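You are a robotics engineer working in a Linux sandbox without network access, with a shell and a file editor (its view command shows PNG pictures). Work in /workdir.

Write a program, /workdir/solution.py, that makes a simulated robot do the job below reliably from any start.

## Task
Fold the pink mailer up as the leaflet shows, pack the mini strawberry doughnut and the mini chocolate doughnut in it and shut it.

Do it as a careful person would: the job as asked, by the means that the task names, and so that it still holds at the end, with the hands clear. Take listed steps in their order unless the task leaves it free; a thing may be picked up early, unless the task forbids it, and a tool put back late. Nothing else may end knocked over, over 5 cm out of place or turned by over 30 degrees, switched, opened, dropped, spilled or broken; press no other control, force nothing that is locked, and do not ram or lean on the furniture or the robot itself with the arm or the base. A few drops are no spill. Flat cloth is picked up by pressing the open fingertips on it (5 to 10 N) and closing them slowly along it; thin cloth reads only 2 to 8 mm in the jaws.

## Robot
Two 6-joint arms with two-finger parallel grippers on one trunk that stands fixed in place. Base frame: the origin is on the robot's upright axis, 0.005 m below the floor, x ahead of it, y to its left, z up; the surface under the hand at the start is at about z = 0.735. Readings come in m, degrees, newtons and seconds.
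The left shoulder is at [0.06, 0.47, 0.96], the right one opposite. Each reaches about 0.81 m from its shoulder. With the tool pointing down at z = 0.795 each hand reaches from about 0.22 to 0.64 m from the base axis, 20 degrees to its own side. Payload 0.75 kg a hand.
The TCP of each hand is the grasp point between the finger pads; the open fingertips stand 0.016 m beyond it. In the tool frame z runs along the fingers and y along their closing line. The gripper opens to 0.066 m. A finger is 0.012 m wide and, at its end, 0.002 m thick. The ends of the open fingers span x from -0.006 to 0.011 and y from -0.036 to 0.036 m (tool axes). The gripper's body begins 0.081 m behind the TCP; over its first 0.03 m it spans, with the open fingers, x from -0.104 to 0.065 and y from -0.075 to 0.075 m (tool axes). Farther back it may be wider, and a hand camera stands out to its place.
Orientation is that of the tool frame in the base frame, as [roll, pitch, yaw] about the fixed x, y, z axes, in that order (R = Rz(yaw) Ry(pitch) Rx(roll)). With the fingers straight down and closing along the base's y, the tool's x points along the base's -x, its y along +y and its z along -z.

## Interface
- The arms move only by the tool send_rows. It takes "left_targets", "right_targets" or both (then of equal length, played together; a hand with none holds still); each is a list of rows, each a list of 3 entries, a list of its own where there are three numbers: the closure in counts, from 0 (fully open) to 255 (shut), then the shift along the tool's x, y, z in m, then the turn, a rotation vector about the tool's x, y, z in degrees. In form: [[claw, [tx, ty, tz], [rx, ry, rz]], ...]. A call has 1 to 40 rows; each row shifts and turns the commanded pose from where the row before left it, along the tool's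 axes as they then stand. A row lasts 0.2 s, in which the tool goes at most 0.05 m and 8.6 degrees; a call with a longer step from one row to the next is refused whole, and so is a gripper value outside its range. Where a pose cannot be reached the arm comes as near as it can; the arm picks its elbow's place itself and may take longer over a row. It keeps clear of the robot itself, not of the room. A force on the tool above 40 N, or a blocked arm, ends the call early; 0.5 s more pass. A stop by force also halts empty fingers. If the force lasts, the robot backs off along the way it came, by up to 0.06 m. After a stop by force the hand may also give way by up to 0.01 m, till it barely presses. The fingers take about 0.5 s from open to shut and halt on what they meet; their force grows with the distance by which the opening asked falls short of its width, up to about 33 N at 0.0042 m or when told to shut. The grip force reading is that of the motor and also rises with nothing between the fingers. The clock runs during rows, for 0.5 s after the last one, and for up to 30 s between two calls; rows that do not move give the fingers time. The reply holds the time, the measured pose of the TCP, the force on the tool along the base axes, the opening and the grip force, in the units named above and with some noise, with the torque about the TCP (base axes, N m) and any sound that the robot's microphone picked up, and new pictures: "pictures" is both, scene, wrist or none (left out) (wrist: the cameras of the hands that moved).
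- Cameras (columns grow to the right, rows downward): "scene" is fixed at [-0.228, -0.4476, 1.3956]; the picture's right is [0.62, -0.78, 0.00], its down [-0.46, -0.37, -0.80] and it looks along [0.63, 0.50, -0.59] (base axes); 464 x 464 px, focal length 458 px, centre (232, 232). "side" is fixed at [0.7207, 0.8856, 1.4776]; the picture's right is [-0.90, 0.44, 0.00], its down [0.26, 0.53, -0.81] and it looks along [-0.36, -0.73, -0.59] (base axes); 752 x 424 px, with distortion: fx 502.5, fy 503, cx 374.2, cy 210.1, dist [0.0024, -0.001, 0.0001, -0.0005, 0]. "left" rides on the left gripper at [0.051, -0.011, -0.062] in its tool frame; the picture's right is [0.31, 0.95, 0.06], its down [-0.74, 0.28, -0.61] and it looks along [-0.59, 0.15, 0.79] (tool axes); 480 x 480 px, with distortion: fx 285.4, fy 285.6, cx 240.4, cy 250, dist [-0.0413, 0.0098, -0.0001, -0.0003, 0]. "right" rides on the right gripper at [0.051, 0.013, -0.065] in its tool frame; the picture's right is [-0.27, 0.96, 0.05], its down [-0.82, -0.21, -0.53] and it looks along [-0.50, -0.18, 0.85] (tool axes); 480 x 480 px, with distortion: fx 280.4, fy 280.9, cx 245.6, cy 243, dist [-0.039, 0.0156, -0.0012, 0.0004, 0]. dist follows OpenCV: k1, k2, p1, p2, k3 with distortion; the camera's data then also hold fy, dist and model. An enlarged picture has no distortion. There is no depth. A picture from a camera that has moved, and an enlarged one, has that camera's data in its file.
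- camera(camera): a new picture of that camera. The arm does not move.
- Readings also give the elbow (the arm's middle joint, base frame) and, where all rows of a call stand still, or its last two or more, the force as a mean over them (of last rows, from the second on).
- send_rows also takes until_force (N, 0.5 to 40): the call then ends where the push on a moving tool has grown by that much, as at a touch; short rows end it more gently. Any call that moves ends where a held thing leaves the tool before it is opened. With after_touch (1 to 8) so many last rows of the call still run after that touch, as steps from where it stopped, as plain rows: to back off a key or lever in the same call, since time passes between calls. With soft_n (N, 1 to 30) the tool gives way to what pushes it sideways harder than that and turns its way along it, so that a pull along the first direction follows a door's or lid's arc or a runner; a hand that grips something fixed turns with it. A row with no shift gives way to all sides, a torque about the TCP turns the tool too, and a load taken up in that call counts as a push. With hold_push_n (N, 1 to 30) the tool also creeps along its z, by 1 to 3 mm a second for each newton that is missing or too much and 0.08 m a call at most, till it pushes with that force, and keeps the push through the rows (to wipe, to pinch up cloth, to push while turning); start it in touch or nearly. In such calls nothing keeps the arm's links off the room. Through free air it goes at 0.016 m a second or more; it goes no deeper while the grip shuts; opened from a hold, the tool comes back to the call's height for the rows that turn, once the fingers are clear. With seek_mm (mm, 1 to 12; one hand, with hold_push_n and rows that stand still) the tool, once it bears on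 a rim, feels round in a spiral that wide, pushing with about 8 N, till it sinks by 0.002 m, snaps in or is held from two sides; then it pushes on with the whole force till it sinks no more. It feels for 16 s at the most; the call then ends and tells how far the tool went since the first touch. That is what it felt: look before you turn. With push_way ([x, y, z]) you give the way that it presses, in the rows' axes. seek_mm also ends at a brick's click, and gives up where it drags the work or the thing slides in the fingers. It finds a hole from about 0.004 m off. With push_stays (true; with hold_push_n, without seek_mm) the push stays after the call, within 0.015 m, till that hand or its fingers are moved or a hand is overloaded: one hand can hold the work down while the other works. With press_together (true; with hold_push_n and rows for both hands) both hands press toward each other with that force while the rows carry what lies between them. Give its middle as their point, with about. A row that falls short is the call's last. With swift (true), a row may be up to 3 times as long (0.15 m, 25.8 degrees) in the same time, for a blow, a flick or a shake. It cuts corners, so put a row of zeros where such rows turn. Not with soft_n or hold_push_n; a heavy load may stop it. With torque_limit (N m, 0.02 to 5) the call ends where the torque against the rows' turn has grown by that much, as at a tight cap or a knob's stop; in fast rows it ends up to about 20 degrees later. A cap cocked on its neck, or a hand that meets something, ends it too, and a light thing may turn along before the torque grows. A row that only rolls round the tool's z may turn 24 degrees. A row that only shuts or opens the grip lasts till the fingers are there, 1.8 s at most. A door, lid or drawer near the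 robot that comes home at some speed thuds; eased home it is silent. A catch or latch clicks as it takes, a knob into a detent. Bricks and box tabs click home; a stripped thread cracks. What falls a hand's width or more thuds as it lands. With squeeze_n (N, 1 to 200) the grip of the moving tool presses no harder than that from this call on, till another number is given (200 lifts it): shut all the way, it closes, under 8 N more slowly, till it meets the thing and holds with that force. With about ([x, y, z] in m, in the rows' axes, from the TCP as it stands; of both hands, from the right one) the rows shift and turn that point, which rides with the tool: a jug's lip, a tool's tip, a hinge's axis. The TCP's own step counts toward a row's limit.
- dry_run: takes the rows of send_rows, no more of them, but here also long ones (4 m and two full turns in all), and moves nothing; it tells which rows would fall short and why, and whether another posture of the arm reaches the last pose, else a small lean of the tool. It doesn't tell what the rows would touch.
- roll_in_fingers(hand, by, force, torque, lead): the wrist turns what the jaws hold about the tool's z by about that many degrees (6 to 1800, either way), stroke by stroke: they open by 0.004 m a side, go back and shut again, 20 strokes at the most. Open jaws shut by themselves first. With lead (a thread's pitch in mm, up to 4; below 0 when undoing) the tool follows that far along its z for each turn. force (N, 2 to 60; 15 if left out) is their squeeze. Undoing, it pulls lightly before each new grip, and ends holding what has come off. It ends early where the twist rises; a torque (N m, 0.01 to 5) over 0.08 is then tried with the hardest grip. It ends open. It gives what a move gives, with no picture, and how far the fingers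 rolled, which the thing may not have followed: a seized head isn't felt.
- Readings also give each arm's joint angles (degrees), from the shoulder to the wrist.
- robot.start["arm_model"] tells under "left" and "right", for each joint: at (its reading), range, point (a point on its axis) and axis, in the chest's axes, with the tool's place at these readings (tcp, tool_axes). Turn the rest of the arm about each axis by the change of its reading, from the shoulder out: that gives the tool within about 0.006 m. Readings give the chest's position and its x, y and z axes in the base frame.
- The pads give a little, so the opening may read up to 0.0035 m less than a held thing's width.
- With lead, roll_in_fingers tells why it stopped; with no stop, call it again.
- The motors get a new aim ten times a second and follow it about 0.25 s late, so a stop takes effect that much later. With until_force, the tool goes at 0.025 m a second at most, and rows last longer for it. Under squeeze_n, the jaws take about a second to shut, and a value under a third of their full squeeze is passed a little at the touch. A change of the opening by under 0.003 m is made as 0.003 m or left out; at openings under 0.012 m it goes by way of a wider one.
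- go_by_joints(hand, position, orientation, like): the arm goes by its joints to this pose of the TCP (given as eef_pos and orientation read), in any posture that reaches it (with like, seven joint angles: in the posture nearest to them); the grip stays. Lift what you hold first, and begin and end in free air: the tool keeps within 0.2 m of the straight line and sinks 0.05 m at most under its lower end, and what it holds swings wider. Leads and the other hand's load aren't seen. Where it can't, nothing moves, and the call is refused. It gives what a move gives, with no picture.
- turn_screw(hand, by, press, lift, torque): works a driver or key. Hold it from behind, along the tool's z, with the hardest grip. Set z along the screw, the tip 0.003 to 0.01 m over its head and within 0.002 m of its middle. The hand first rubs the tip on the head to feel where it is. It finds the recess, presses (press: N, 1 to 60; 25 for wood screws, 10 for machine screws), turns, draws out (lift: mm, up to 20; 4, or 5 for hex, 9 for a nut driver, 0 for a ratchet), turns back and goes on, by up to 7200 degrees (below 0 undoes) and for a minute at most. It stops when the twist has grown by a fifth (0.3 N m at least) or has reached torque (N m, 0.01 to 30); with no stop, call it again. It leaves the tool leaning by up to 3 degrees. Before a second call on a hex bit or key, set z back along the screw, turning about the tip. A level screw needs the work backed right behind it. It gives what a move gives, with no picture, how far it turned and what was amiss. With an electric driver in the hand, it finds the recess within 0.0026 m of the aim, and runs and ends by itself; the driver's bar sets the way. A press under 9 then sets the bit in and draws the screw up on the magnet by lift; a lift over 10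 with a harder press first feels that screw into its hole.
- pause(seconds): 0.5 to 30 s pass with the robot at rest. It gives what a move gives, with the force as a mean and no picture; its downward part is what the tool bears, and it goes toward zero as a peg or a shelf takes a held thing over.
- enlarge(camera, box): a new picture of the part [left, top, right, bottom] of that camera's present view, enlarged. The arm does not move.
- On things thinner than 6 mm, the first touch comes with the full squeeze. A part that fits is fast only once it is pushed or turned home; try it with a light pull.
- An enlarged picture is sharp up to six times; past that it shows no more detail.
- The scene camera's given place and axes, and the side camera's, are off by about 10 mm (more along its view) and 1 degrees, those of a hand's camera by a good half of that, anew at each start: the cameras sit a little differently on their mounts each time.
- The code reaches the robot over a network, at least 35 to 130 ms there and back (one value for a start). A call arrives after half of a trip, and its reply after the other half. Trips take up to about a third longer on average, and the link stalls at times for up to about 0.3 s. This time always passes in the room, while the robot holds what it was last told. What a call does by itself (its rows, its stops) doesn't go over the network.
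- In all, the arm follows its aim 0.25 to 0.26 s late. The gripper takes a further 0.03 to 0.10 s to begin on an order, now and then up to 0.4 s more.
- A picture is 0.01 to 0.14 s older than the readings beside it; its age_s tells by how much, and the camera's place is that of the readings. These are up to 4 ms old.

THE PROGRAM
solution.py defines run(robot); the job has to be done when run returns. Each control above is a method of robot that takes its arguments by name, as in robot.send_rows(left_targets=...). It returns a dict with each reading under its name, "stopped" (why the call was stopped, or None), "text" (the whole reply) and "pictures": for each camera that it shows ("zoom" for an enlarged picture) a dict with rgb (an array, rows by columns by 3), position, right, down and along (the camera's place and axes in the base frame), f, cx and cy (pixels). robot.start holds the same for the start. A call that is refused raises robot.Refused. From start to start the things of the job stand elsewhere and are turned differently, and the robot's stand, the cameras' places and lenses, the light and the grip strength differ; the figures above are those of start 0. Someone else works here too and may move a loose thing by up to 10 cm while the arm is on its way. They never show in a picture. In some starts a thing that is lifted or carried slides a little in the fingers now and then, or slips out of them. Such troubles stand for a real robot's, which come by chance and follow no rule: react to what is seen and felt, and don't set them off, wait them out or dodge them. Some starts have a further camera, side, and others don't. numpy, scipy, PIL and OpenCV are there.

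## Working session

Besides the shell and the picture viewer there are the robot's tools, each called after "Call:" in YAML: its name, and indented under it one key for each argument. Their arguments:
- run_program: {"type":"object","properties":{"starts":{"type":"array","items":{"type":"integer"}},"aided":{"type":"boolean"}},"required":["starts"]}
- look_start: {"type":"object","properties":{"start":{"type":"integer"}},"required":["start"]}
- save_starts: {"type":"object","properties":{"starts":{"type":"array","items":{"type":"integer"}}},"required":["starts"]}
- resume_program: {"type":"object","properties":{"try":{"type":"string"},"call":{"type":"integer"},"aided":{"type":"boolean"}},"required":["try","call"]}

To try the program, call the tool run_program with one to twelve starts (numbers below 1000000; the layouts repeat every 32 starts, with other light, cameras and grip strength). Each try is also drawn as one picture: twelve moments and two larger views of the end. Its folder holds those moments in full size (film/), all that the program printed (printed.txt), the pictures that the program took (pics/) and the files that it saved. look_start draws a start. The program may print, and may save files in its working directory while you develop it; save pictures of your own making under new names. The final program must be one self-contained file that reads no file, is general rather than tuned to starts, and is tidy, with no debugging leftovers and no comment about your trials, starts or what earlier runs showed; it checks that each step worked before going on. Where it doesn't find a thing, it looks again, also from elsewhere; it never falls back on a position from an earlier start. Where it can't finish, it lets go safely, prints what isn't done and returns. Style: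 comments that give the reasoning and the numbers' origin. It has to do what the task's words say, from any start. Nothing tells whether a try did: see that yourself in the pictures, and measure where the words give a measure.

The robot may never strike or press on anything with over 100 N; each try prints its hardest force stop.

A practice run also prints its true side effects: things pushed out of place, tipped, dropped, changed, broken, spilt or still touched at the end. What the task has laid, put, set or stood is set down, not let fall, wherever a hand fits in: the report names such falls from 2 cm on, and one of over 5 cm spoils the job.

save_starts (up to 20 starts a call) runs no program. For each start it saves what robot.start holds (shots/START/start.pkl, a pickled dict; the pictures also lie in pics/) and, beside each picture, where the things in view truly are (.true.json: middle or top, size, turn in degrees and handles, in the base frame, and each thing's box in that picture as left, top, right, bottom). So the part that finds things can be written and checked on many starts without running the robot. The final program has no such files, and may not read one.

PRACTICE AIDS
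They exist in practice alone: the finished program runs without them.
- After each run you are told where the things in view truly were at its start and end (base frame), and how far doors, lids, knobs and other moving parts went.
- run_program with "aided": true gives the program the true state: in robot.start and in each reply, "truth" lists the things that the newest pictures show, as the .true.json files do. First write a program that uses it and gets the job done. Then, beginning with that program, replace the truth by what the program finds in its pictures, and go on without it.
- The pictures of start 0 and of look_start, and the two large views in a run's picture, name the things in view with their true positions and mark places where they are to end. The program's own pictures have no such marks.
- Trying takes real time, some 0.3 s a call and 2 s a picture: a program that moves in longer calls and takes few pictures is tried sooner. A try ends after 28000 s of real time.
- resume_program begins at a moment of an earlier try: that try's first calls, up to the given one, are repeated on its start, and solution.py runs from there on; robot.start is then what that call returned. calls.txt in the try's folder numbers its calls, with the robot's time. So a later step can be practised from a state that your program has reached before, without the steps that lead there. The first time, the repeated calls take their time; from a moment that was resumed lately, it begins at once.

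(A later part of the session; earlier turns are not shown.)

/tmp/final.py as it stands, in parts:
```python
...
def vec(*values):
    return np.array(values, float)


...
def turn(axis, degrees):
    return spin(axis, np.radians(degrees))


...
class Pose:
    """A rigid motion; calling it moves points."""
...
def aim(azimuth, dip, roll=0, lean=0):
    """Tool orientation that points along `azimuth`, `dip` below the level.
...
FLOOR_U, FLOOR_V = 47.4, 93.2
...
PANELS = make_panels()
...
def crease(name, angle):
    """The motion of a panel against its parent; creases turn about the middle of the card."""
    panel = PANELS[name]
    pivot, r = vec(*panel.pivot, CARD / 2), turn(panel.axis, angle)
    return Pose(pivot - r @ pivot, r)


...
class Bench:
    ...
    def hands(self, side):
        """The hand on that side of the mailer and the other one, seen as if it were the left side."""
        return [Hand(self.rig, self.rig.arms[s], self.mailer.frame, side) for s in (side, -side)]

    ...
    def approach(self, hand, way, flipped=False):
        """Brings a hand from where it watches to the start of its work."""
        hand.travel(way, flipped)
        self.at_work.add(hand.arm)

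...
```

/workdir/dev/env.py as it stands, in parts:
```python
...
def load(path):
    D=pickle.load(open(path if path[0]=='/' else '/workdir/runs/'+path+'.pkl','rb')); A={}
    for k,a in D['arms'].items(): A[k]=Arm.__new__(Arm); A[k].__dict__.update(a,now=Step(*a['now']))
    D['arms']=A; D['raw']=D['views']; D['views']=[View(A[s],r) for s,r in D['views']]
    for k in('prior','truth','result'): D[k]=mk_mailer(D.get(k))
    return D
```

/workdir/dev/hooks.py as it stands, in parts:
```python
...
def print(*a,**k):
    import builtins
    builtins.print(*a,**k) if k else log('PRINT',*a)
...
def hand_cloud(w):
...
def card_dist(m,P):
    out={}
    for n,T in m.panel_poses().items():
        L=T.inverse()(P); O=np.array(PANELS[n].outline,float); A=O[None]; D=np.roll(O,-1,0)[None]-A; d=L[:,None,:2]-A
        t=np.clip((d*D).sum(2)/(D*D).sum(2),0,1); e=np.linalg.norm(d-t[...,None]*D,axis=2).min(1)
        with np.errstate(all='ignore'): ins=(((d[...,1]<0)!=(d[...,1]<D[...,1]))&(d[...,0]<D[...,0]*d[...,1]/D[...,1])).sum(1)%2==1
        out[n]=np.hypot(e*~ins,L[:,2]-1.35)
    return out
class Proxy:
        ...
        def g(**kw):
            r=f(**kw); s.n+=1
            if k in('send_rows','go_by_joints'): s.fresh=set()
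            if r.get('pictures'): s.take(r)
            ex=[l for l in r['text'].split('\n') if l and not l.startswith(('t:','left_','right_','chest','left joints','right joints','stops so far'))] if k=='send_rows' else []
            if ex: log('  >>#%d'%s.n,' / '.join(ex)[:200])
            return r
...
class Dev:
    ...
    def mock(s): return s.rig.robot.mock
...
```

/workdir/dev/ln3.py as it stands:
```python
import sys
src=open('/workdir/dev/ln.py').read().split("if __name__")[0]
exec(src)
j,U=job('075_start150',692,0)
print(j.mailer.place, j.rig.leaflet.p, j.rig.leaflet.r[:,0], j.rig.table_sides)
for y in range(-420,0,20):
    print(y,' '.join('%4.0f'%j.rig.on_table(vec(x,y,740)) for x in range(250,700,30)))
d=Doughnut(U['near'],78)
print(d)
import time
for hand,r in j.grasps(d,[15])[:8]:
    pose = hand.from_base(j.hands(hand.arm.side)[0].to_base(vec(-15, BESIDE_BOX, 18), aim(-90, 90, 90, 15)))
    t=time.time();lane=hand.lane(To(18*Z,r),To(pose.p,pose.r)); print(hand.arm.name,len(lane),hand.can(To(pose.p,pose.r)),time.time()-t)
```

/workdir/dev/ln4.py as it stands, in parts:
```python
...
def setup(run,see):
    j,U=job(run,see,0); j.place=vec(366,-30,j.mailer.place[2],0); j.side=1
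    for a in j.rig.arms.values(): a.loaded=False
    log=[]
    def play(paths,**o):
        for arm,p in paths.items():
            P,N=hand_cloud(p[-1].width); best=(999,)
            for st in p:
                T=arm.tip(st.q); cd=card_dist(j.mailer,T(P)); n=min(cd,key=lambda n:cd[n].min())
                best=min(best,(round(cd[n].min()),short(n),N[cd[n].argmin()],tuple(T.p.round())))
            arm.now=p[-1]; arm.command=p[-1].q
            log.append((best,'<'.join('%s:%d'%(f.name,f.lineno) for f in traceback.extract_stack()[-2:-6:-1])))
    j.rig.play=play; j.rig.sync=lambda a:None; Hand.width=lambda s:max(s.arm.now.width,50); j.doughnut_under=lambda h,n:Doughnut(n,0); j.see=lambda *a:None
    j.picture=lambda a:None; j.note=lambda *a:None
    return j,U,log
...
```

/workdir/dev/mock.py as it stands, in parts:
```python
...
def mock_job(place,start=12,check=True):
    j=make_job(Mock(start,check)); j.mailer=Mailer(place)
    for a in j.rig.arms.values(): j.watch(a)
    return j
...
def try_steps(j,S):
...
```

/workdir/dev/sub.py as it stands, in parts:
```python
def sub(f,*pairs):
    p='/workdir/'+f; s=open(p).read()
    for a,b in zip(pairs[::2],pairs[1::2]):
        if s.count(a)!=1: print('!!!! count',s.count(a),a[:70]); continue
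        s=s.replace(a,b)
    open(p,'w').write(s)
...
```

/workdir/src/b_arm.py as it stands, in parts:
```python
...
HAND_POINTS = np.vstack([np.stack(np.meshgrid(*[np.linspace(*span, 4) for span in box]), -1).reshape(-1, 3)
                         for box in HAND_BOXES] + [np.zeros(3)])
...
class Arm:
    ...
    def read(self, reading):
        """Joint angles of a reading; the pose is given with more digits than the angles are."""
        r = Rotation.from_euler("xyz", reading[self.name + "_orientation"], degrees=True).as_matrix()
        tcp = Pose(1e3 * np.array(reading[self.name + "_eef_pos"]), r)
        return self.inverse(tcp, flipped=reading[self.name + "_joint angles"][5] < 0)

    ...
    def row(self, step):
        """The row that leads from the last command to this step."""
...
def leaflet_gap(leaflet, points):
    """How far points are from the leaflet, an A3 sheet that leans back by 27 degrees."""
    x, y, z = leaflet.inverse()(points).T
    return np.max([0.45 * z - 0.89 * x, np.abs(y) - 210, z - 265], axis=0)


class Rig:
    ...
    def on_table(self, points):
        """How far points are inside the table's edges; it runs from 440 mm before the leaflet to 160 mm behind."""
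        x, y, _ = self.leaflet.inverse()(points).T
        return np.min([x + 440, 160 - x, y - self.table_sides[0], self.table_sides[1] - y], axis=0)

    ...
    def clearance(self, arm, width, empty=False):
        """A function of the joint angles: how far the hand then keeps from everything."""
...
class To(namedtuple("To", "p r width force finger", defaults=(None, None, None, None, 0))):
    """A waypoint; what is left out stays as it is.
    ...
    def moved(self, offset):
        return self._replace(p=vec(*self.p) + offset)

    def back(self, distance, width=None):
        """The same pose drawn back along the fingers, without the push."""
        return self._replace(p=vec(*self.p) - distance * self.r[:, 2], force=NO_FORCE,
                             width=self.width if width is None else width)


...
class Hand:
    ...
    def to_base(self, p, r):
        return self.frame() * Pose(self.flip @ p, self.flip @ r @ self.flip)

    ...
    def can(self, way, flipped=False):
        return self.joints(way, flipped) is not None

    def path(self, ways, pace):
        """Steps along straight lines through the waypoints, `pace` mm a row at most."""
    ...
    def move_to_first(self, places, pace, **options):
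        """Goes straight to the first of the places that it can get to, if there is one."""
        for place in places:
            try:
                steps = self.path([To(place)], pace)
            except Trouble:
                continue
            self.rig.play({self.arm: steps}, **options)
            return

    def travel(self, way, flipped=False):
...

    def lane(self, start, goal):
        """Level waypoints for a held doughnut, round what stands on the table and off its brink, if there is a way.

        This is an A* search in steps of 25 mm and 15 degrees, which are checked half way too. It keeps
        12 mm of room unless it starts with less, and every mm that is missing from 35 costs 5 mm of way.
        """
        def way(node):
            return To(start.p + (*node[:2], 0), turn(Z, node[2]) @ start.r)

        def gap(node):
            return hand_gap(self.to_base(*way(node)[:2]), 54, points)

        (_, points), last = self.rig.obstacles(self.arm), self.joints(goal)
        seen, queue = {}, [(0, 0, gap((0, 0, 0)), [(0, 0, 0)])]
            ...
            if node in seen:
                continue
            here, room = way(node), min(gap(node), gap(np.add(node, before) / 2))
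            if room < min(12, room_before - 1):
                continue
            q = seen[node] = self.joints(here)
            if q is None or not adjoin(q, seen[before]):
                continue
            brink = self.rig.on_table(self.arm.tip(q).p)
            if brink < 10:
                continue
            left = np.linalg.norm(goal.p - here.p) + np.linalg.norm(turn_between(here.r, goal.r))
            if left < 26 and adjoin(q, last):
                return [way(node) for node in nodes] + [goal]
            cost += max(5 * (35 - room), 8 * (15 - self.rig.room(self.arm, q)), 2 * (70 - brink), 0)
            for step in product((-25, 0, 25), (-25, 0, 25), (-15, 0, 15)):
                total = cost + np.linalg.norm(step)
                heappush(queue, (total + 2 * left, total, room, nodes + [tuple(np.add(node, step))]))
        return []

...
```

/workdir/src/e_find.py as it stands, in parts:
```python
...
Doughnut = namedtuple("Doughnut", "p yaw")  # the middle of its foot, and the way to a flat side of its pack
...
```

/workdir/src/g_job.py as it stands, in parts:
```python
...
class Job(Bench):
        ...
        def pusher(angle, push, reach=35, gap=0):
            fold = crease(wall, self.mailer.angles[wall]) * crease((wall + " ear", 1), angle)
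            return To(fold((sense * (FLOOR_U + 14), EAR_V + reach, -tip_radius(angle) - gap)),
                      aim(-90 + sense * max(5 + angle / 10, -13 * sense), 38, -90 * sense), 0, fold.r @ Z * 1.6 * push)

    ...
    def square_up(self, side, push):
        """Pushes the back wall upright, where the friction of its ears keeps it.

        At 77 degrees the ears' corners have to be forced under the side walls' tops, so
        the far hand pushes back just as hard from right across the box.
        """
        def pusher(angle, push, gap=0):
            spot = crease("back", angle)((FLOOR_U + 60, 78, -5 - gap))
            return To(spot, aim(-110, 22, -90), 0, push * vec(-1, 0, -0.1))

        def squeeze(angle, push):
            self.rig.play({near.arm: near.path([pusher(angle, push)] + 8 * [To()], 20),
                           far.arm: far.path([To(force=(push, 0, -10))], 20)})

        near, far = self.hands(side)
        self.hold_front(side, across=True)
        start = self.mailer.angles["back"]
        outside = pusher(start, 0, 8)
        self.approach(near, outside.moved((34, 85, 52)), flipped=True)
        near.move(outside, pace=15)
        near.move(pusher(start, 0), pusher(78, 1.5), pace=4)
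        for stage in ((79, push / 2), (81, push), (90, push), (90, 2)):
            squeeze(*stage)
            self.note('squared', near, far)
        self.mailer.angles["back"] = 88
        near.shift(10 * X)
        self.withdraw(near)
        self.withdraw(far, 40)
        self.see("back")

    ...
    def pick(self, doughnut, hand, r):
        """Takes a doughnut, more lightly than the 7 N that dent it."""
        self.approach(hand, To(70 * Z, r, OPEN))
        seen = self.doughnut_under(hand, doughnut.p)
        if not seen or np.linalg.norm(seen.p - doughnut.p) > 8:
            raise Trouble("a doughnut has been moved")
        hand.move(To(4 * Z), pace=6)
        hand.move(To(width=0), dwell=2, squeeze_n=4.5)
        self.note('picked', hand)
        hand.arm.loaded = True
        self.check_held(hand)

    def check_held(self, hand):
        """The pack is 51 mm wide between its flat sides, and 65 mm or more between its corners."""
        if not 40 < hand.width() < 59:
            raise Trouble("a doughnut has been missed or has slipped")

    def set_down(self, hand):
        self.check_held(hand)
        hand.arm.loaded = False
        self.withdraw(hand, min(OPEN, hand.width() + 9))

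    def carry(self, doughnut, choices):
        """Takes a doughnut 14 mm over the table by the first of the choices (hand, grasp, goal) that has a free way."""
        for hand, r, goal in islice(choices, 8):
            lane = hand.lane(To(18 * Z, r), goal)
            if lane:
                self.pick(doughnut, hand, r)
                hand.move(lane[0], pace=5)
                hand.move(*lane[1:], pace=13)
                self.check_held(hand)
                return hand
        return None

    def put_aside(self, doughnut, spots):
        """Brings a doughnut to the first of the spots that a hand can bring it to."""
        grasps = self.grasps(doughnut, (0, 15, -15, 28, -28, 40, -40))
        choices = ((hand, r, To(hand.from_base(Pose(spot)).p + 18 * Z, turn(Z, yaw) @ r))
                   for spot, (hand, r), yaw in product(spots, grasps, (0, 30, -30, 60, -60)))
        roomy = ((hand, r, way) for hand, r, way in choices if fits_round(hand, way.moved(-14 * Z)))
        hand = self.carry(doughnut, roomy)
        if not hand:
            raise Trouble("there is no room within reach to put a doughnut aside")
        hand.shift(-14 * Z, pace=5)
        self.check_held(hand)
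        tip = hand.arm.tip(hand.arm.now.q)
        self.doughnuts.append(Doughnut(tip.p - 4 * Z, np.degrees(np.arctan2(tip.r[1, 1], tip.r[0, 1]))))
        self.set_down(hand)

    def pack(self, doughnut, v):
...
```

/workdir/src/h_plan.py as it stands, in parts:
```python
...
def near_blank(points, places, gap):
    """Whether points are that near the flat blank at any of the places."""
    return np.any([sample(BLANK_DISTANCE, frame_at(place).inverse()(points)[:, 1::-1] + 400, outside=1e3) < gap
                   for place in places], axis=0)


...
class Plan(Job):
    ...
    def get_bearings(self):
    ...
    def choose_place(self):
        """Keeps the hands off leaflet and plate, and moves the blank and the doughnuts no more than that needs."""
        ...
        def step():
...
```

```bash
cd /workdir; sed -i 's/vec(366,-30,/vec(366,-45,/' dev/ln4.py; OMP_NUM_THREADS=1 python3 dev/ln4.py; dev/lg 075 150 | head -40 | cut -c1-150
```

```text
78 [Doughnut(p=array([ 570. , -140. ,  739.8]), yaw=-12.0)]
63 [Doughnut(p=array([ 570. , -140. ,  739.8]), yaw=-27.0)]
60 [Doughnut(p=array([ 570. , -140. ,  739.8]), yaw=-120.00000000000001)]
   ((11, 'flap', 'brk', (540.0, -164.0, 872.0)), 'travel:392<approach:88<pick:339<carry:364')
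   ((12, 'flap', 'brk', (573.0, -142.0, 780.0)), 'move:368<pick:343<carry:364<put_aside:377')
   ((12, 'lid', 'brk', (573.0, -142.0, 744.0)), 'move:368<pick:344<carry:364<put_aside:377')
   ((12, 'lid', 'brk', (573.0, -142.0, 749.0)), 'move:368<carry:365<put_aside:377<<module>:24')
   ((9, 'lid', 'brk', (570.0, -140.0, 758.0)), 'move:368<carry:366<put_aside:377<<module>:24')
   ((9, 'lid', 'brk', (570.0, -140.0, 744.0)), 'move:368<shift:441<put_aside:380<<module>:24')
   ((9, 'lid', 'brk', (570.0, -140.0, 744.0)), 'move:368<withdraw:94<set_down:357<put_aside:384')
   ((0, 'flap', 'brk', (554.0, -131.0, 811.0)), 'move_to_first:377<withdraw:96<set_down:357<put_aside:384')
   ((0, 'flap', 'brk', (509.0, -181.0, 833.0)), 'move_to_first:377<withdraw:98<set_down:357<put_aside:384')
cal [264.2 127.4 740.3 28] leaflet (array([485., 297., 740]), 32.0)
nut [474 -12] [461 -18 84]
nut [250 352] [240 355 117]
SAVED found 106
set_out#108 0.94 (264.3 127.5 28.0) 
place [366 -45] side -1 table -464.0 flat 264.0
nut [461 -18] [461 -18 81]
under [0 -1]
 picked#119 e[-0 -1 -1] w50.4
nut [590 -130] [590 -133 81]
slide#137 0.95 (264.2 127.7 27.9) 
 slid#147 e[3 3 -0] w0.0 e[-1 1 -0] w0.0
slide_to#161 0.90 (277.0 -26.0 6.1) 
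slide#167 0.95 (277.1 -26.9 6.0) 
 slid#176 e[-1 3 -2] w0.0 e[0 1 -0] w0.0
slide_to#190 0.95 (268.8 -42.9 1.2) 
cal [268.3 -42 739.8 1.2] leaflet (array([488., 295., 740]), 32.0)
nut [246 348] [240 355 117]
nut [606 -124] [590 -132 81]
nut [240 355] [240 355 117]
under [1 0]
 picked#319 e[-0 1 -1] w50.4
nut [260 390] [263 389 117]
set_out#337 0.95 (268.4 -41.9 1.2) 
SAVED out 337
hold_floor#342 0.93 (269.0 -41.7 1.2) 
scoop_wall#353 0.91 (269.1 -41.4 1.5) Rbe=22
 gripped#361 e[-2 1 -2] w2.5 e[-2 1 -1] w0.0
 free#367 e[-1 1 -2] w2.5
 up#368 e[-1 0 0] w2.2
 dragged#371 e[-2 -0 -0] w2.2
 down#372 e[1 0 -0] w2.2
bring_to#383 0.93 (368.0 -46.7 -0.3) back=50 Rbe=1 Ro=1
hold_floor#388 0.88 (368.8 -46.8 -0.2) 
scoop_wall#399 0.87 (369.0 -46.9 -0.3) Rfe=22
 gripped#407 e[2 2 -2] w2.5 e[2 0 -1] w0.0
 free#413 e[0 1 -2] w2.9
 peak#415 e[1 0 1] w2.5
 down#416 e[1 -0 -1] w2.5
fold_wall#425 0.88 (370.7 -47.1 -0.2) front=75 Lfe=-1 Lt=2 Li=2 Rfe=7 Rbe=3 Ro=-2 Rt=2 Ri=2
```

```bash
cd /workdir; cat dev/sub.py; cat > /tmp/ed.py <<'E'
exec(open('/workdir/dev/sub.py').read())
sub('b_arm','''        """Goes straight to the first of the places that it can get to, if there is one."""
        for place in places:
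            try:
                steps = self.path([To(place)], pace)
            except Trouble:
                continue
            self.rig.play({self.arm: steps}, **options)
            return
''','''        """Goes straight to the first of the places that it gets to without touching anything, or else at all."""
        def touches(path):
            return min(gap(step.q) for step in [self.arm.now] + path) < 3

        paths, gap = [], self.rig.clearance(self.arm, self.arm.now.width, True)
        for place in places:
            with suppress(Trouble):
                paths.append(self.path([To(place)], pace))
        if paths:
            self.rig.play({self.arm: min(paths, key=touches)}, **options)
''')
sub('b_arm','''            brink = self.rig.on_table(self.arm.tip(q).p)
            if brink < 10:
                continue
''','')
sub('b_arm','''            cost += max(5 * (35 - room)''','''            brink = self.rig.on_table(self.arm.tip(q).p)
            cost += max(5 * (35 - room)''')
sub('b_arm','''        """Level waypoints for a held doughnut, round what stands on the table and off its brink, if there is a way.

        This is an A* search in steps of 25 mm and 15 degrees, which are checked half way too. It keeps
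        12 mm of room unless it starts with less, and every mm that is missing from 35 costs 5 mm of way.
''','''        """Level waypoints for a held doughnut, round what stands on the table, if there is a way.

        This is an A* search in steps of 25 mm and 15 degrees, which are checked half way too. It keeps
        12 mm of room unless it starts with less, and every mm that is missing from 35 costs 5 mm of way.
        Nearing the table's brink costs too, since a doughnut that slips out there falls to the floor.
''')
sub('g_job','''        self.check_held(hand)
        tip = hand.arm.tip(hand.arm.now.q)
        self.doughnuts.append(Doughnut(tip.p - 4 * Z, np.degrees(np.arctan2(tip.r[1, 1], tip.r[0, 1]))))
        self.set_down(hand)
''','''        tip = hand.arm.tip(hand.arm.now.q)
        self.set_down(hand)
        self.doughnuts.append(Doughnut(tip.p - 4 * Z, np.degrees(np.arctan2(tip.r[1, 1], tip.r[0, 1]))))
''')
E
python3 /tmp/ed.py; OMP_NUM_THREADS=1 python3 dev/ln4.py; OMP_NUM_THREADS=1 python3 dev/ln3.py | tail -7; cat dev/p32; cat dev/plan32.py
```

```text
def sub(f,*pairs):
    p='/workdir/'+f; s=open(p).read()
    for a,b in zip(pairs[::2],pairs[1::2]):
        if s.count(a)!=1: print('!!!! count',s.count(a),a[:70]); continue
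        s=s.replace(a,b)
    open(p,'w').write(s)
def cut(f,a,b,new):
    p='/workdir/'+f; s=open(p).read(); i=s.index(a); k=s.index(b,i+1) if b else len(s); open(p,'w').write(s[:i]+new+s[k:])
78 [Doughnut(p=array([ 570. , -140. ,  739.8]), yaw=-12.0)]
63 [Doughnut(p=array([ 570. , -140. ,  739.8]), yaw=-27.0)]
60 [Doughnut(p=array([ 570. , -140. ,  739.8]), yaw=-120.00000000000001)]
   ((11, 'flap', 'brk', (540.0, -164.0, 872.0)), 'travel:392<approach:88<pick:339<carry:364')
   ((12, 'flap', 'brk', (573.0, -142.0, 780.0)), 'move:368<pick:343<carry:364<put_aside:377')
   ((12, 'lid', 'brk', (573.0, -142.0, 744.0)), 'move:368<pick:344<carry:364<put_aside:377')
   ((12, 'lid', 'brk', (573.0, -142.0, 749.0)), 'move:368<carry:365<put_aside:377<<module>:24')
   ((9, 'lid', 'brk', (570.0, -140.0, 758.0)), 'move:368<carry:366<put_aside:377<<module>:24')
   ((9, 'lid', 'brk', (570.0, -140.0, 744.0)), 'move:368<shift:441<put_aside:380<<module>:24')
   ((9, 'lid', 'brk', (570.0, -140.0, 744.0)), 'move:368<withdraw:94<set_down:357<put_aside:384')
   ((0, 'flap', 'brk', (554.0, -131.0, 811.0)), 'move_to_first:377<withdraw:96<set_down:357<put_aside:384')
   ((0, 'flap', 'brk', (509.0, -181.0, 833.0)), 'move_to_first:377<withdraw:98<set_down:357<put_aside:384')
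Doughnut(p=array([ 573. , -142. ,  739.8]), yaw=78)
right 0 True 2.9591808319091797
right 0 True 2.9993278980255127
right 0 True 3.117316722869873
right 0 True 3.1721103191375732
right 0 True 3.0660364627838135
right 0 True 2.962179183959961
#!/bin/bash
cd /workdir; export OMP_NUM_THREADS=1; python3 dev/plan32.py $(seq 0 15) > /tmp/p1 2>&1 & python3 dev/plan32.py $(seq 16 31) > /tmp/p2 2>&1; wait; cat /tmp/p1 /tmp/p2 | grep -E '!|[A-Z]|^ ' | sed 's/slide\[[^]]*\]/s/g; s/place //; s/side //' | cut -c1-200
exec(open('/workdir/dev/mock.py').read())
import builtins,os
def log(*a):
    t=' '.join(map(str,a)).replace('PRINT Trying again:','!')[:48]
    if t not in ev: ev.append(t)
D=pickle.load(open('/workdir/dev/lay2.pkl','rb')); R={0:-508,1:-394,2:-372,3:-404,5:-400,9:-444,10:-356,14:-412,16:-432,22:-460,26:-492,28:-400,29:-396}
for s in ([int(a) for a in sys.argv[1:]] or range(32)):
    place,L,nuts,top=D[s]; j=mock_job(place,s,check=False); j.rig.leaflet=Pose(**L); j.rig.table_sides=(R.get(s,-400),R.get(s,-400)+800); ev=[]
    j.find_and_calibrate=lambda st:None; j.find_doughnuts=lambda n,o=None:[Doughnut(x[0],x[1]+float(os.environ.get('DY',0))) for x in nuts]
    j.look_again=lambda i:j.doughnuts.pop(i)
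    pa=j.put_aside; j.put_aside=lambda d,sp:(pa(d,sp),ev.append('%s>%s'%(d.p[:2].round(),j.doughnuts[-1].p[:2].round())))
    sl=j.slide_to; j.slide_to=lambda p:(ev.append('slide%s'%(p-j.mailer.place)[[0,1,3]].round()),sl(p))
    j.get_bearings(); j.sightings=15; j.find_doughnuts=lambda *a:(_ for _ in()).throw(RuntimeError('lost')); pl=j.rig.play
    def play(paths,**k):
        for a,p in paths.items():
            if a.loaded and (m:=min(j.rig.on_table(a.tip(x.q).p) for x in p))<35: ev.append('BRINK%.0f'%m)
            if a.loaded and sys._getframe(1).f_code.co_name=='travel' and (m:=max(a.tip(x.q).p[2]-j.place[2] for x in p))>30: ev.append('HIGH%.0f'%m)
            if sys._getframe(1).f_code.co_name=='travel':
                g=j.rig.clearance(a,50 if a.loaded else p[-1].width); G=[g(x.q) for x in p]
                if min(G)<4: ev.append('GAP%.0f:%s'%(min(G),sys._getframe(2+(sys._getframe(2).f_code.co_name in('approach','watch'))).f_code.co_name))
        pl(paths,**k)
    j.rig.play=play
    bad=try_steps(j,[j.set_out,j.raise_walls,j.fold_ears,j.roll_sides,j.finish_box,j.pack_doughnuts,j.fold_lid_edges,j.close])
    builtins.print(s,re.sub(r'table.*flat \S+','',' '.join(ev)).replace('. ',' ').replace('.]',']').replace('  ',' ').replace('[ ','['),*['\n    '+b[-150:] for b in bad[:1]])Traceback (most recent call last):
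  File "/tmp/ed.py", line 2, in <module>
    sub('b_arm','''        """Goes straight to the first of the places that it can get to, if there is one."""
    ~~~^^^^^^^^^^^^^^^^^^^^^^^^^^^^^^^^^^^^^^^^^^^^^^^^^^^^^^^^^^^^^^^^^^^^^^^^^^^^^^^^^^^^^^^^^^^^^^^^^^^^^^^
            for place in places:
            ^^^^^^^^^^^^^^^^^^^^
    ...<15 lines>...
                self.rig.play({self.arm: min(paths, key=touches)}, **options)
                ^^^^^^^^^^^^^^^^^^^^^^^^^^^^^^^^^^^^^^^^^^^^^^^^^^^^^^^^^^^^^
    ''')
    ^^^^
  File "<string>", line 2, in sub
FileNotFoundError: [Errno 2] No such file or directory: '/workdir/b_arm'
```

```bash
cd /workdir; sed -i "s/sub('b_arm'/sub('src\/b_arm.py'/; s/sub('g_job'/sub('src\/g_job.py'/" /tmp/ed.py; python3 /tmp/ed.py; OMP_NUM_THREADS=1 python3 dev/ln4.py; OMP_NUM_THREADS=1 python3 dev/ln3.py | tail -7
```

```text
78 [Doughnut(p=array([ 570. , -140. ,  739.8]), yaw=-12.0)]
63 [Doughnut(p=array([ 570. , -140. ,  739.8]), yaw=-27.0)]
60 [Doughnut(p=array([ 570. , -140. ,  739.8]), yaw=-120.00000000000001)]
   ((11, 'flap', 'brk', (540.0, -164.0, 872.0)), 'travel:394<approach:88<pick:339<carry:364')
   ((12, 'flap', 'brk', (573.0, -142.0, 780.0)), 'move:368<pick:343<carry:364<put_aside:377')
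   ((12, 'lid', 'brk', (573.0, -142.0, 744.0)), 'move:368<pick:344<carry:364<put_aside:377')
   ((12, 'lid', 'brk', (573.0, -142.0, 749.0)), 'move:368<carry:365<put_aside:377<<module>:24')
   ((9, 'lid', 'brk', (570.0, -140.0, 758.0)), 'move:368<carry:366<put_aside:377<<module>:24')
   ((9, 'lid', 'brk', (570.0, -140.0, 744.0)), 'move:368<shift:442<put_aside:380<<module>:24')
   ((9, 'lid', 'brk', (570.0, -140.0, 744.0)), 'move:368<withdraw:94<set_down:357<put_aside:382')
   ((9, 'flap', 'brk', (570.0, -140.0, 789.0)), 'move_to_first:380<withdraw:96<set_down:357<put_aside:382')
   ((9, 'flap', 'brk', (570.0, -140.0, 809.0)), 'move_to_first:380<withdraw:98<set_down:357<put_aside:382')
   ((13, 'flap', 'brk', (564.0, -145.0, 862.0)), 'travel:394<watch:84<withdraw:100<set_down:357')
Doughnut(p=array([ 573. , -142. ,  739.8]), yaw=78)
right 22 True 8.29866361618042
right 23 True 8.05236005783081
right 22 True 8.36055064201355
right 13 True 2.5658833980560303
right 22 True 8.892763137817383
right 20 True 7.897746562957764
```

```bash
cd /workdir; cat > dev/plan32r.py <<'E'
exec(open('/workdir/dev/mock.py').read())
import builtins,os
def log(*a):
    t=' '.join(map(str,a)).replace('PRINT Trying again:','!')[:48]
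    if t not in ev: ev.append(t)
D=pickle.load(open('/workdir/dev/lay2.pkl','rb')); R={0:-508,1:-394,2:-372,3:-404,5:-400,9:-444,10:-356,14:-412,16:-432,22:-460,26:-492,28:-400,29:-396}
for seed in [int(a) for a in sys.argv[1:]]:
    s=seed%32; g=np.random.default_rng(seed); U=lambda *a:g.uniform(-1,1,len(a))*a
    place,L,nuts,top=D[s]; j=mock_job(place+U(3,3,0,.5),s,check=False); L=Pose(**L); j.rig.leaflet=Pose(L.p+U(5,5,0),turn(Z,U(1.5)[0])@L.r); e=R.get(s,-400)+U(10)[0]; j.rig.table_sides=(e,e+800); ev=[]
    for a in j.rig.arms.values(): a.q_error=np.radians(U(.7,.7,1,2,2.5,2.5)); a.base_error=U(2,2,2)
    N=[]
    for x in nuts:
        p=x[0]
        if g.random()<.4:
            for _ in range(20):
                q=p+U(70,70,0)
                if not near_blank(q[None],[place],32)[0] and j.rig.on_table(q)>40 and leaflet_gap(j.rig.leaflet,q)>40 and q[0]>230 and all(np.linalg.norm(q-y[0])>70 for y in nuts if y is not x) and all(np.linalg.norm(q-y.p)>70 for y in N): p=q; break
        N.append(Doughnut(p,g.uniform(0,90)))
    j.find_and_calibrate=lambda st:None; j.find_doughnuts=lambda n,o=None:list(N)
    def again(i):
        d=j.doughnuts.pop(i); return Doughnut(d.p+U(2,2,0),d.yaw+U(3)[0])
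    j.look_again=again
    pa=j.put_aside; j.put_aside=lambda d,sp:(pa(d,sp),ev.append('%s>%s'%(d.p[:2].round(),j.doughnuts[-1].p[:2].round())))
    sl=j.slide_to; j.slide_to=lambda p:(ev.append('slide%s'%(p-j.mailer.place)[[0,1,3]].round()),sl(p))
    j.get_bearings(); j.sightings=15; j.find_doughnuts=lambda *a:(_ for _ in()).throw(RuntimeError('lost')); pl=j.rig.play
    def play(paths,**k):
        for a,p in paths.items():
            if a.loaded and (m:=min(j.rig.on_table(a.tip(x.q).p) for x in p))<15: ev.append('BRINK%.0f'%m)
            if sys._getframe(1).f_code.co_name=='travel':
                gp=j.rig.clearance(a,50 if a.loaded else p[-1].width); G=[gp(x.q) for x in p]
                if min(G)<4: ev.append('GAP%.0f:%s'%(min(G),sys._getframe(2+(sys._getframe(2).f_code.co_name in('approach','watch'))).f_code.co_name))
        pl(paths,**k)
    j.rig.play=play
    def drift(): j.mailer.place=j.place+U(5,12,0,2)+(2,0,0,0)
    bad=try_steps(j,[j.set_out,j.raise_walls,j.fold_ears,j.roll_sides,j.finish_box,drift,j.pack_doughnuts,j.fold_lid_edges,j.close])
    builtins.print(seed,re.sub(r'table.*flat \S+','',' '.join(ev)).replace('. ',' ').replace('.]',']').replace('  ',' ').replace('[ ','['),*['\n    '+b[-150:] for b in bad[:1]],flush=True)
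E
export OMP_NUM_THREADS=1; (timeout 560 python3 dev/plan32r.py $(seq 0 47) > /tmp/p1 2>&1 & timeout 560 python3 dev/plan32r.py $(seq 48 95) > /tmp/p2 2>&1; wait); cat /tmp/p1 /tmp/p2 | wc -l;  cat /tmp/p1 /tmp/p2 | grep -E '!|[A-Z]|^ ' | sed 's/slide\[[^]]*\]/s/g; s/place //; s/side //' | cut -c1-220
```

```text
96
3 [360 -45] -1 table -399.30845697181 [394 -194]>[580 -210] s [329 316]>[330 390] BRINK8
14 [360 -45] 1 table -412.656624921782 s [540 71]>[580 100] BRINK-21
22 [360 -15] 1 table -468.971224650494 [418 82]>[580 150] s [313 -334]>[310 -450] BRINK1
24 [360 30] -1 table -395.15049458626 [357 -240]>[440 -330] GAP2:square_up
25 [360 -30] -1 table -407.57437745257 [450 168]>[500 170] s [420 -297]>[500 -310] GAP2:square_up
46 [360 -45] 1 table -411.771129757935 [481 36]>[580 100] s BRINK12
54 [360 15] 1 table -451.472590394516 [418 86]>[580 170] s [268 -399]>[270 -420] BRINK-1
56 [360 30] -1 table -398.21999524724 [363 -232]>[440 -330] [455 239]>[500 240] GAP3:square_up
62 [354 -15] -1 table -393.46559025656 [489 96]>[520 150] s BRINK2
69 [360 -45] -1 table -409.83097790841 [508 -137]>[580 -190] s BRINK11
78 [360 -45] 1 table -410.382583415817 [479 37]>[580 110] s BRINK-5
82 [360 -30] -1 table -390.95656412993 [415 116]>[500 160] s [385 -396]>[440 -400] BRINK1
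86 [360 15] 1 table -461.918984000416 [451 67]>[580 160] s [314 -336]>[310 -420] BRINK-22
88 [360 30] -1 table -405.87715050479 [375 -283]>[440 -330] [476 217]>[500 220] GAP2:square_up
```

```bash
cd /workdir; cat > /tmp/ed.py <<'E'
exec(open('/workdir/dev/sub.py').read())
sub('src/b_arm.py','''    def lane(self, start, goal):''','''    def lane(self, start, goal, margin):''',
'''            brink = self.rig.on_table(self.arm.tip(q).p)
            cost +=''','''            cost +=''',
'''            left = np.linalg.norm(goal.p''','''            brink = self.rig.on_table(self.arm.tip(q).p)
            if brink < margin:
                continue
            left = np.linalg.norm(goal.p''',
'''        Nearing the table's brink costs too, since a doughnut that slips out there falls to the floor.
''','''        It stays `margin` inside the table's brink, and farther where that costs little.
''')
sub('src/g_job.py','''        """Takes a doughnut 14 mm over the table by the first of the choices (hand, grasp, goal) that has a free way."""
        for hand, r, goal in islice(choices, 8):
            lane = hand.lane(To(18 * Z, r), goal)
''','''        """Takes a doughnut 14 mm over the table by the first of the choices (hand, grasp, goal) that has a free way.

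        It may slip out, so it passes beyond the table's brink only if there is no other way.
        """
        for margin, (hand, r, goal) in product((12, -60), islice(choices, 8)):
            lane = hand.lane(To(18 * Z, r), goal, margin)
''')
E
python3 /tmp/ed.py; export OMP_NUM_THREADS=1; (timeout 560 python3 dev/plan32r.py 3 14 22 46 54 62 69 78 82 86 $(seq 96 140) > /tmp/p1 2>&1 & timeout 560 python3 dev/plan32r.py $(seq 141 195) > /tmp/p2 2>&1; wait); cat /tmp/p1 /tmp/p2 | wc -l;  cat /tmp/p1 /tmp/p2 | grep -E '!|[A-Z]|^ ' | sed 's/slide\[[^]]*\]/s/g; s/place //; s/side //; s/table [-0-9.]*//' | cut -c1-220
```

```text
87
3 [360 -45] -1  [394 -194]>[580 -210] s [329 316]>[330 390] BRINK14
46 [360 -45] 1  [481 36]>[580 100] s BRINK12
69 [360 -45] -1  [508 -137]>[580 -190] s BRINK11
78 [360 -45] 1  [479 37]>[580 110] s BRINK-5
99 [354 -45] -1  [394 -196]>[580 -220] s [332 314]>[330 390] BRINK15
101 [360 -45] -1  s [501 -186]>[580 -160] BRINK13
120 [366 30] -1  [400 -252]>[440 -330] [455 239]>[500 240] GAP-1:square_up ! the right hand has no room at [470 -90 805] GAP-1:square_up GAP-1:square_up GAP-1:square_up GAP-1:square_up GAP-1:square_up ! the right hand ca
    achieve:43<finish_box:217 it is not so that the box is square
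126 [360 -30] 1  [531 77]>[580 150] s BRINK13
142 [360 -45] 1  [477 37]>[580 110] s BRINK-6
152 [360 30] -1  [361 -250]>[440 -330] [453 239]>[500 240] GAP4:square_up
157 [366 -30] -1  s BRINK15 [643 89]>[430 190]
165 [360 -45] -1  s [500 -190]>[580 -180] BRINK3 BRINK7
```

```bash
cd /workdir; cat > dev/sq.py <<'E'
exec(open('/workdir/dev/mock.py').read())
import builtins
def log(*a): pass
D=pickle.load(open('/workdir/dev/lay2.pkl','rb')); R={0:-508,1:-394,2:-372,3:-404,5:-400,9:-444,10:-356,14:-412,16:-432,22:-460,26:-492,28:-400,29:-396}
for s in range(32):
    place,L,nuts,top=D[s]; j=mock_job(place,s,check=False); j.rig.leaflet=Pose(**L); j.rig.table_sides=(R.get(s,-400),R.get(s,-400)+800)
    j.doughnuts=[Doughnut(x[0],x[1]) for x in nuts]; j.choose_place(); j.mailer.place=j.place.copy(); j.mailer.place[0]=368
    out=[]
    for side in (j.side,-j.side):
        near=j.hands(side)[0]; row=[]
        o=To(crease('back',68)((FLOOR_U+60,78,-13)),aim(-110,22,-90),0)
        for w in (o,o.moved((34,85,52)),o.moved((15,85,52))):
            P=near.to_base(w.p,w.r)(HAND_POINTS); row.append('%4.0f'%leaflet_gap(j.rig.leaflet,P).min())
        out.append(' '.join(row))
    if s==0: builtins.print('lowest',(near.to_base(o.p,o.r)(HAND_POINTS)[:,2].min()-j.place[2]))
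    if min(map(float,out[0].split()))<50: builtins.print(s,j.place[:2],j.side,j.rig.leaflet.p[:2].round(),j.rig.leaflet.r[:2,0],' | '.join(out))
E
OMP_NUM_THREADS=1 python3 dev/sq.py
```

```text
lowest 18.4034771273233
0 [360. -15.] -1 [650.  36.] [ 1.  -0.1]   44   59   67 |   90   94  111
4 [360.  15.] -1 [622. -13.] [1. 0.]   48   41   58 |   48   47   62
7 [360.  15.] 1 [621.  37.] [1.  0.1]   33   23   38 |   67   70   85
8 [360.  30.] -1 [571.  93.] [1. 0.]   14   66   65 |   -0   -7    7
11 [360. -30.] -1 [642. -89.] [ 1.  -0.1]   58   46   63 |   81   83   99
12 [360. -30.] 1 [627.  38.] [1.  0.1]   38   21   38 |   85   89  105
13 [360. -30.] -1 [582. -95.] [1. 0.]   13    6   23 |   17   66   66
17 [360.  30.] 1 [622. 120.] [1.  0.1]   43   31   48 |   66   93  101
18 [360. -30.] -1 [ 623. -207.] [ 1.  -0.2]   48   28   45 |  104  172  169
19 [360.  15.] 1 [588. -65.] [ 1.  -0.1]   44   83   87 |    9   -6   11
20 [360. -15.] 1 [666.  64.] [1.  0.2]   63   38   55 |  139  151  168
24 [360.  30.] -1 [578.   5.] [ 1. -0.]    4    2   17 |   16   34   42
25 [360. -30.] -1 [572. -73.] [1. 0.]    4    1   16 |    6   44   47
26 [360.  45.] 1 [638. 257.] [1.  0.1]   66   49   65 |  129  207  205
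27 [360. -30.] -1 [578. -93.] [1. 0.]   14    9   26 |    9   62   63
29 [360. -30.] -1 [ 625. -207.] [ 1.  -0.1]   49   32   49 |  103  174  171
31 [360. -15.] -1 [577.  73.] [1.  0.1]   36   92   90 |   -0  -15    2
```

```bash
cd /workdir; grep -h -B1 "squared" runs/07[345]_*/log.txt | grep -o "back=[0-9]*" | sort | uniq -c; for r in runs/07[0345]_*; do grep -B12 -m1 squared $r/log.txt | grep -o "back=[0-9]*" | tail -1; done | sort | uniq -c; cat > dev/sq2.py <<'E'
exec(open('/workdir/dev/mock.py').read())
import builtins
def log(*a): pass
D=pickle.load(open('/workdir/dev/lay2.pkl','rb')); R={}
for s in (24,25):
    place,L,nuts,top=D[s]; j=mock_job(place,s,check=False); j.rig.leaflet=Pose(**L); j.rig.table_sides=(R.get(s,-400),R.get(s,-400)+800)
    j.doughnuts=[Doughnut(x[0],x[1]) for x in nuts]; j.choose_place(); j.mailer.place=j.place.copy(); j.mailer.place[0]=368
    j.mailer.angles.update({k:90 for k in PANELS if k in('front','back') or (not isinstance(k,str) and k[0]!='wing')}); j.mailer.angles['back']=68
    near=j.hands(j.side)[0]
    for az,dip in((-110,22),(-106,22),(-102,22),(-110,28),(-106,28)):
        row=[]
        o=To(crease('back',68)((FLOOR_U+60,78,-13)),aim(az,dip,-90),0); t=To(crease('back',68)((FLOOR_U+60,78,-5)),aim(az,dip,-90),0)
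        for w in (t,o,o.moved((34,85,52)),o.moved((20,85,52)),o.back(100).moved((0,0,15))):
            T=near.to_base(w.p,w.r); g=leaflet_gap(j.rig.leaflet,T(HAND_POINTS)); P,N=hand_cloud(0); cd=card_dist(j.mailer,T(P)); k=('wing',j.side)
            row.append('%3.0f b%d w%2.0f'%(g.min(),g.argmin()//64,cd[k].min()))
        builtins.print(s,az,dip,' | '.join(row))
E
OMP_NUM_THREADS=1 python3 dev/sq2.py
```

```text
      2 back=62
      3 back=63
      1 back=65
      3 back=61
      4 back=62
      4 back=63
      1 back=64
      1 back=65
24 -110 22  12 b2 w 4 |   4 b2 w 0 |   2 b2 w33 |  12 b2 w28 |   4 b2 w34
24 -106 22  19 b2 w 1 |  11 b2 w 0 |   6 b2 w33 |  17 b2 w28 |  14 b2 w33
24 -102 22  27 b2 w 0 |  19 b2 w 1 |  12 b2 w32 |  23 b2 w27 |  24 b2 w33
24 -110 28  21 b2 w 0 |  13 b2 w 0 |   7 b2 w32 |  18 b2 w27 |  15 b2 w27
24 -106 28  28 b2 w 0 |  20 b2 w 1 |  12 b2 w32 |  24 b2 w27 |  25 b2 w27
25 -110 22  12 b2 w 4 |   4 b2 w 0 |   1 b2 w33 |  12 b2 w28 |   4 b2 w34
25 -106 22  19 b2 w 1 |  11 b2 w 0 |   7 b2 w33 |  18 b2 w28 |  14 b2 w33
25 -102 22  27 b2 w 0 |  19 b2 w 1 |  13 b2 w32 |  25 b2 w27 |  26 b2 w33
25 -110 28  21 b2 w 0 |  13 b2 w 0 |   7 b2 w32 |  19 b2 w27 |  14 b2 w27
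25 -106 28  28 b2 w 0 |  20 b2 w 1 |  13 b2 w32 |  26 b2 w27 |  26 b2 w27
```

```bash
cd /workdir; for r in runs/07*_start{56,89,45,59}; do echo $r; grep -E "^place|leaflet" $r/log.txt | cut -c1-120; grep -B6 -A5 -m1 squared $r/log.txt | cut -c1-140; done
```

```text
runs/070_start56
cal [251.7  44.6 728.1   2.5] leaflet (array([569.,   7., 728.]), 0.0)
place [354.  45.] side -1 table -396.0 flat 260.0
 pinch#410 e[ 0. -2.  2.] w9.0
  >>#411 heard: click
 tilt#411 e[3. 0. 3.] w15.5
roll_side#425 0.91 (358.4 48.6 0.2) front=89 lid=0 Lw=1 Rbe=93 Ro=88 Rt=81 Ri=97
SAVED rolls 425
hold_front#431 0.74 (356.0 46.2 0.4) 
 squared#438 e[-9. -3. -4.] w0.0 e[2. 0. 0.] w2.4
 squared#439 e[-9. -2. -2.] w0.0 e[3. 0. 0.] w2.4
 squared#440 e[-1. -1.  2.] w0.0 e[ 2.  0. -0.] w2.4
 squared#441 e[-1. -1.  2.] w0.0 e[1. 1. 0.] w2.2
square_up#456 0.83 (356.9 42.8 -0.3) front=93 back=91 Lo=82 Lt=80 Rw=1
seat_tabs#461 0.76 (356.6 40.1 0.2) Rw=-2 Ro=86
runs/073_start89
cal [290.6 -44.7 739.2 -35.5] leaflet (array([579., -80., 739.]), 2.0)
place [366. -45.] side -1 table -388.0 flat 280.0
  >>#458 heard: click / stopped in row 8 (right hand): the held thing left the tool; the commanded pose is now the measured one
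 pinch#461 e[ 0. -2.  0.] w8.2
 tilt#462 e[3. 2. 1.] w16.4
roll_side#476 0.89 (368.7 -44.4 0.3) Ro=90 Rt=80 Ri=87
SAVED rolls 476
hold_front#482 0.85 (368.3 -42.8 0.1) 
 squared#489 e[-2.  0. -3.] w0.0 e[-1. -2.  2.] w2.3
 squared#490 e[-2.  2. -1.] w0.0 e[-2. -1.  2.] w2.3
 squared#491 e[5. 4. 1.] w0.0 e[-4. -2.  1.] w2.7
 squared#492 e[-3. -0.  0.] w0.0 e[-0. -3.  2.] w2.3
square_up#507 0.79 (369.5 -39.9 -0.7) front=93 back=91 Lo=88 Lt=74 Rw=1
seat_tabs#512 0.81 (371.5 -41.6 1.6) front=94 Lw=-1 Rw=-2 Ro=84
runs/070_start45
cal [267.2 -45.9 739.3  28.7] leaflet (array([ 584., -107.,  739.]), 0.0)
place [354. -30.] side 1 table -356.0 flat 267.0
 pinch#461 e[ 2. -2.  2.] w8.3
  >>#462 heard: click
 tilt#462 e[1. 3. 1.] w16.6
roll_side#476 0.83 (357.2 -30.9 -0.7) Lbe=89 Lo=87 Lt=78 Li=98 Ro=82
SAVED rolls 476
hold_front#482 0.85 (353.9 -31.9 -0.7) front=90 back=61
 squared#489 e[-2. -0. -4.] w0.0 e[-3. -2.  1.] w2.6
 squared#490 e[-8. -3. -5.] w0.0 e[ 3. -4.  1.] w2.6
 squared#491 e[-0. -1.  1.] w0.0 e[ 2. -4.  1.] w2.6
 squared#492 e[-0. -1.  1.] w0.0 e[ 1. -4.  0.] w2.6
square_up#507 0.79 (355.5 -32.8 0.5) back=91 lid=-0 flap=4 Lw=2 Lo=85 Rt=79
seat_tabs#512 0.79 (355.7 -33.4 -0.3) front=93 flap=2 Lw=0
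runs/070_start59
cal [305.8 -36.5 726.6 -15.2] leaflet (array([ 589., -102.,  727.]), 2.0)
place [360. -30.] side -1 table -364.0 flat 291.0
  >>#433 stopped in row 9 (right hand): the held thing left the tool; the commanded pose is now the measured one
 pinch#435 e[ 1.  0. -1.] w8.3
 tilt#436 e[5. 3. 3.] w15.5
roll_side#450 0.87 (366.3 -27.8 0.9) front=91 Lfe=100 Rbe=94 Ro=90 Rt=81 Ri=100
SAVED rolls 450
hold_front#456 0.75 (364.0 -26.7 0.1) 
 squared#463 e[-3.  2. -3.] w0.0 e[-1. -2.  5.] w2.3
 squared#464 e[-2.  3. -2.] w0.0 e[-1. -2.  5.] w2.3
 squared#465 e[-3.  3. -1.] w0.0 e[ 2. -4.  5.] w2.3
 squared#466 e[-2. -0.  1.] w0.0 e[ 2. -4.  5.] w2.3
square_up#481 0.87 (362.7 -26.9 -0.8) front=92 back=90 lid=1
seat_tabs#486 0.74 (362.5 -26.3 -0.6) 
```

```bash
cd /workdir; cat > /tmp/ed.py <<'E'
exec(open('/workdir/dev/sub.py').read())
sub('src/g_job.py','''        def pusher(angle, push, gap=0):
            spot = crease("back", angle)((FLOOR_U + 60, 78, -5 - gap))
            return To(spot, aim(-110, 22, -90), 0, push * vec(-1, 0, -0.1))
''','''        def pusher(angle, push, gap=0):
            return To(crease("back", angle)((FLOOR_U + 60, 78, -5 - gap)), r, 0, push * vec(-1, 0, -0.1))
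''','''        start = self.mailer.angles["back"]
        outside = pusher(start, 0, 8)
        self.approach(near, outside.moved((34, 85, 52)), flipped=True)
''','''        start, r = self.mailer.angles["back"], aim(-110, 22, -90)
        if not near.can(pusher(start, 0, 4), True):  # better to brush the wing than the leaflet
            r = aim(-106, 28, -90)
        outside = pusher(start, 0, 8)
        self.approach(near, outside.moved((22, 85, 52)), flipped=True)
''')
sub('dev/plan32r.py','j.roll_sides,j.finish_box,drift','j.roll_sides,lambda:j.mailer.angles.update(back=g.uniform(60,66)),j.finish_box,drift')
E
python3 /tmp/ed.py; export OMP_NUM_THREADS=1; (timeout 570 python3 dev/plan32r.py 120 24 56 88 152 184 216 25 57 89 121 153 $(seq 200 240) > /tmp/p1 2>&1 & timeout 570 python3 dev/plan32r.py 13 45 77 27 59 91 8 40 $(seq 241 285) > /tmp/p2 2>&1; wait); cat /tmp/p1 /tmp/p2 | wc -l;  cat /tmp/p1 /tmp/p2 | grep -E '!|[A-Z]|^ ' | sed 's/slide\[[^]]*\]/s/g; s/place //; s/side //; s/table [-0-9.]*//' | cut -c1-220
```

```text
86
201 [354 -30] -1  [289 -302]>[430 -390] s GAP-0:square_up
227 [354 -45] -1  s [382 -259]>[580 -230] [315 339]>[310 390] BRINK14
229 [360 -45] -1  s [501 -188]>[580 -180] BRINK14
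246 [354 -30] 1  [416 82]>[580 150] s [313 -334]>[310 -460] BRINK14
253 [360 -30] -1  s [603 65]>[430 180] BRINK15
261 [360 -45] -1  s [499 -189]>[580 -170] [249 365]>[260 390] BRINK11
```

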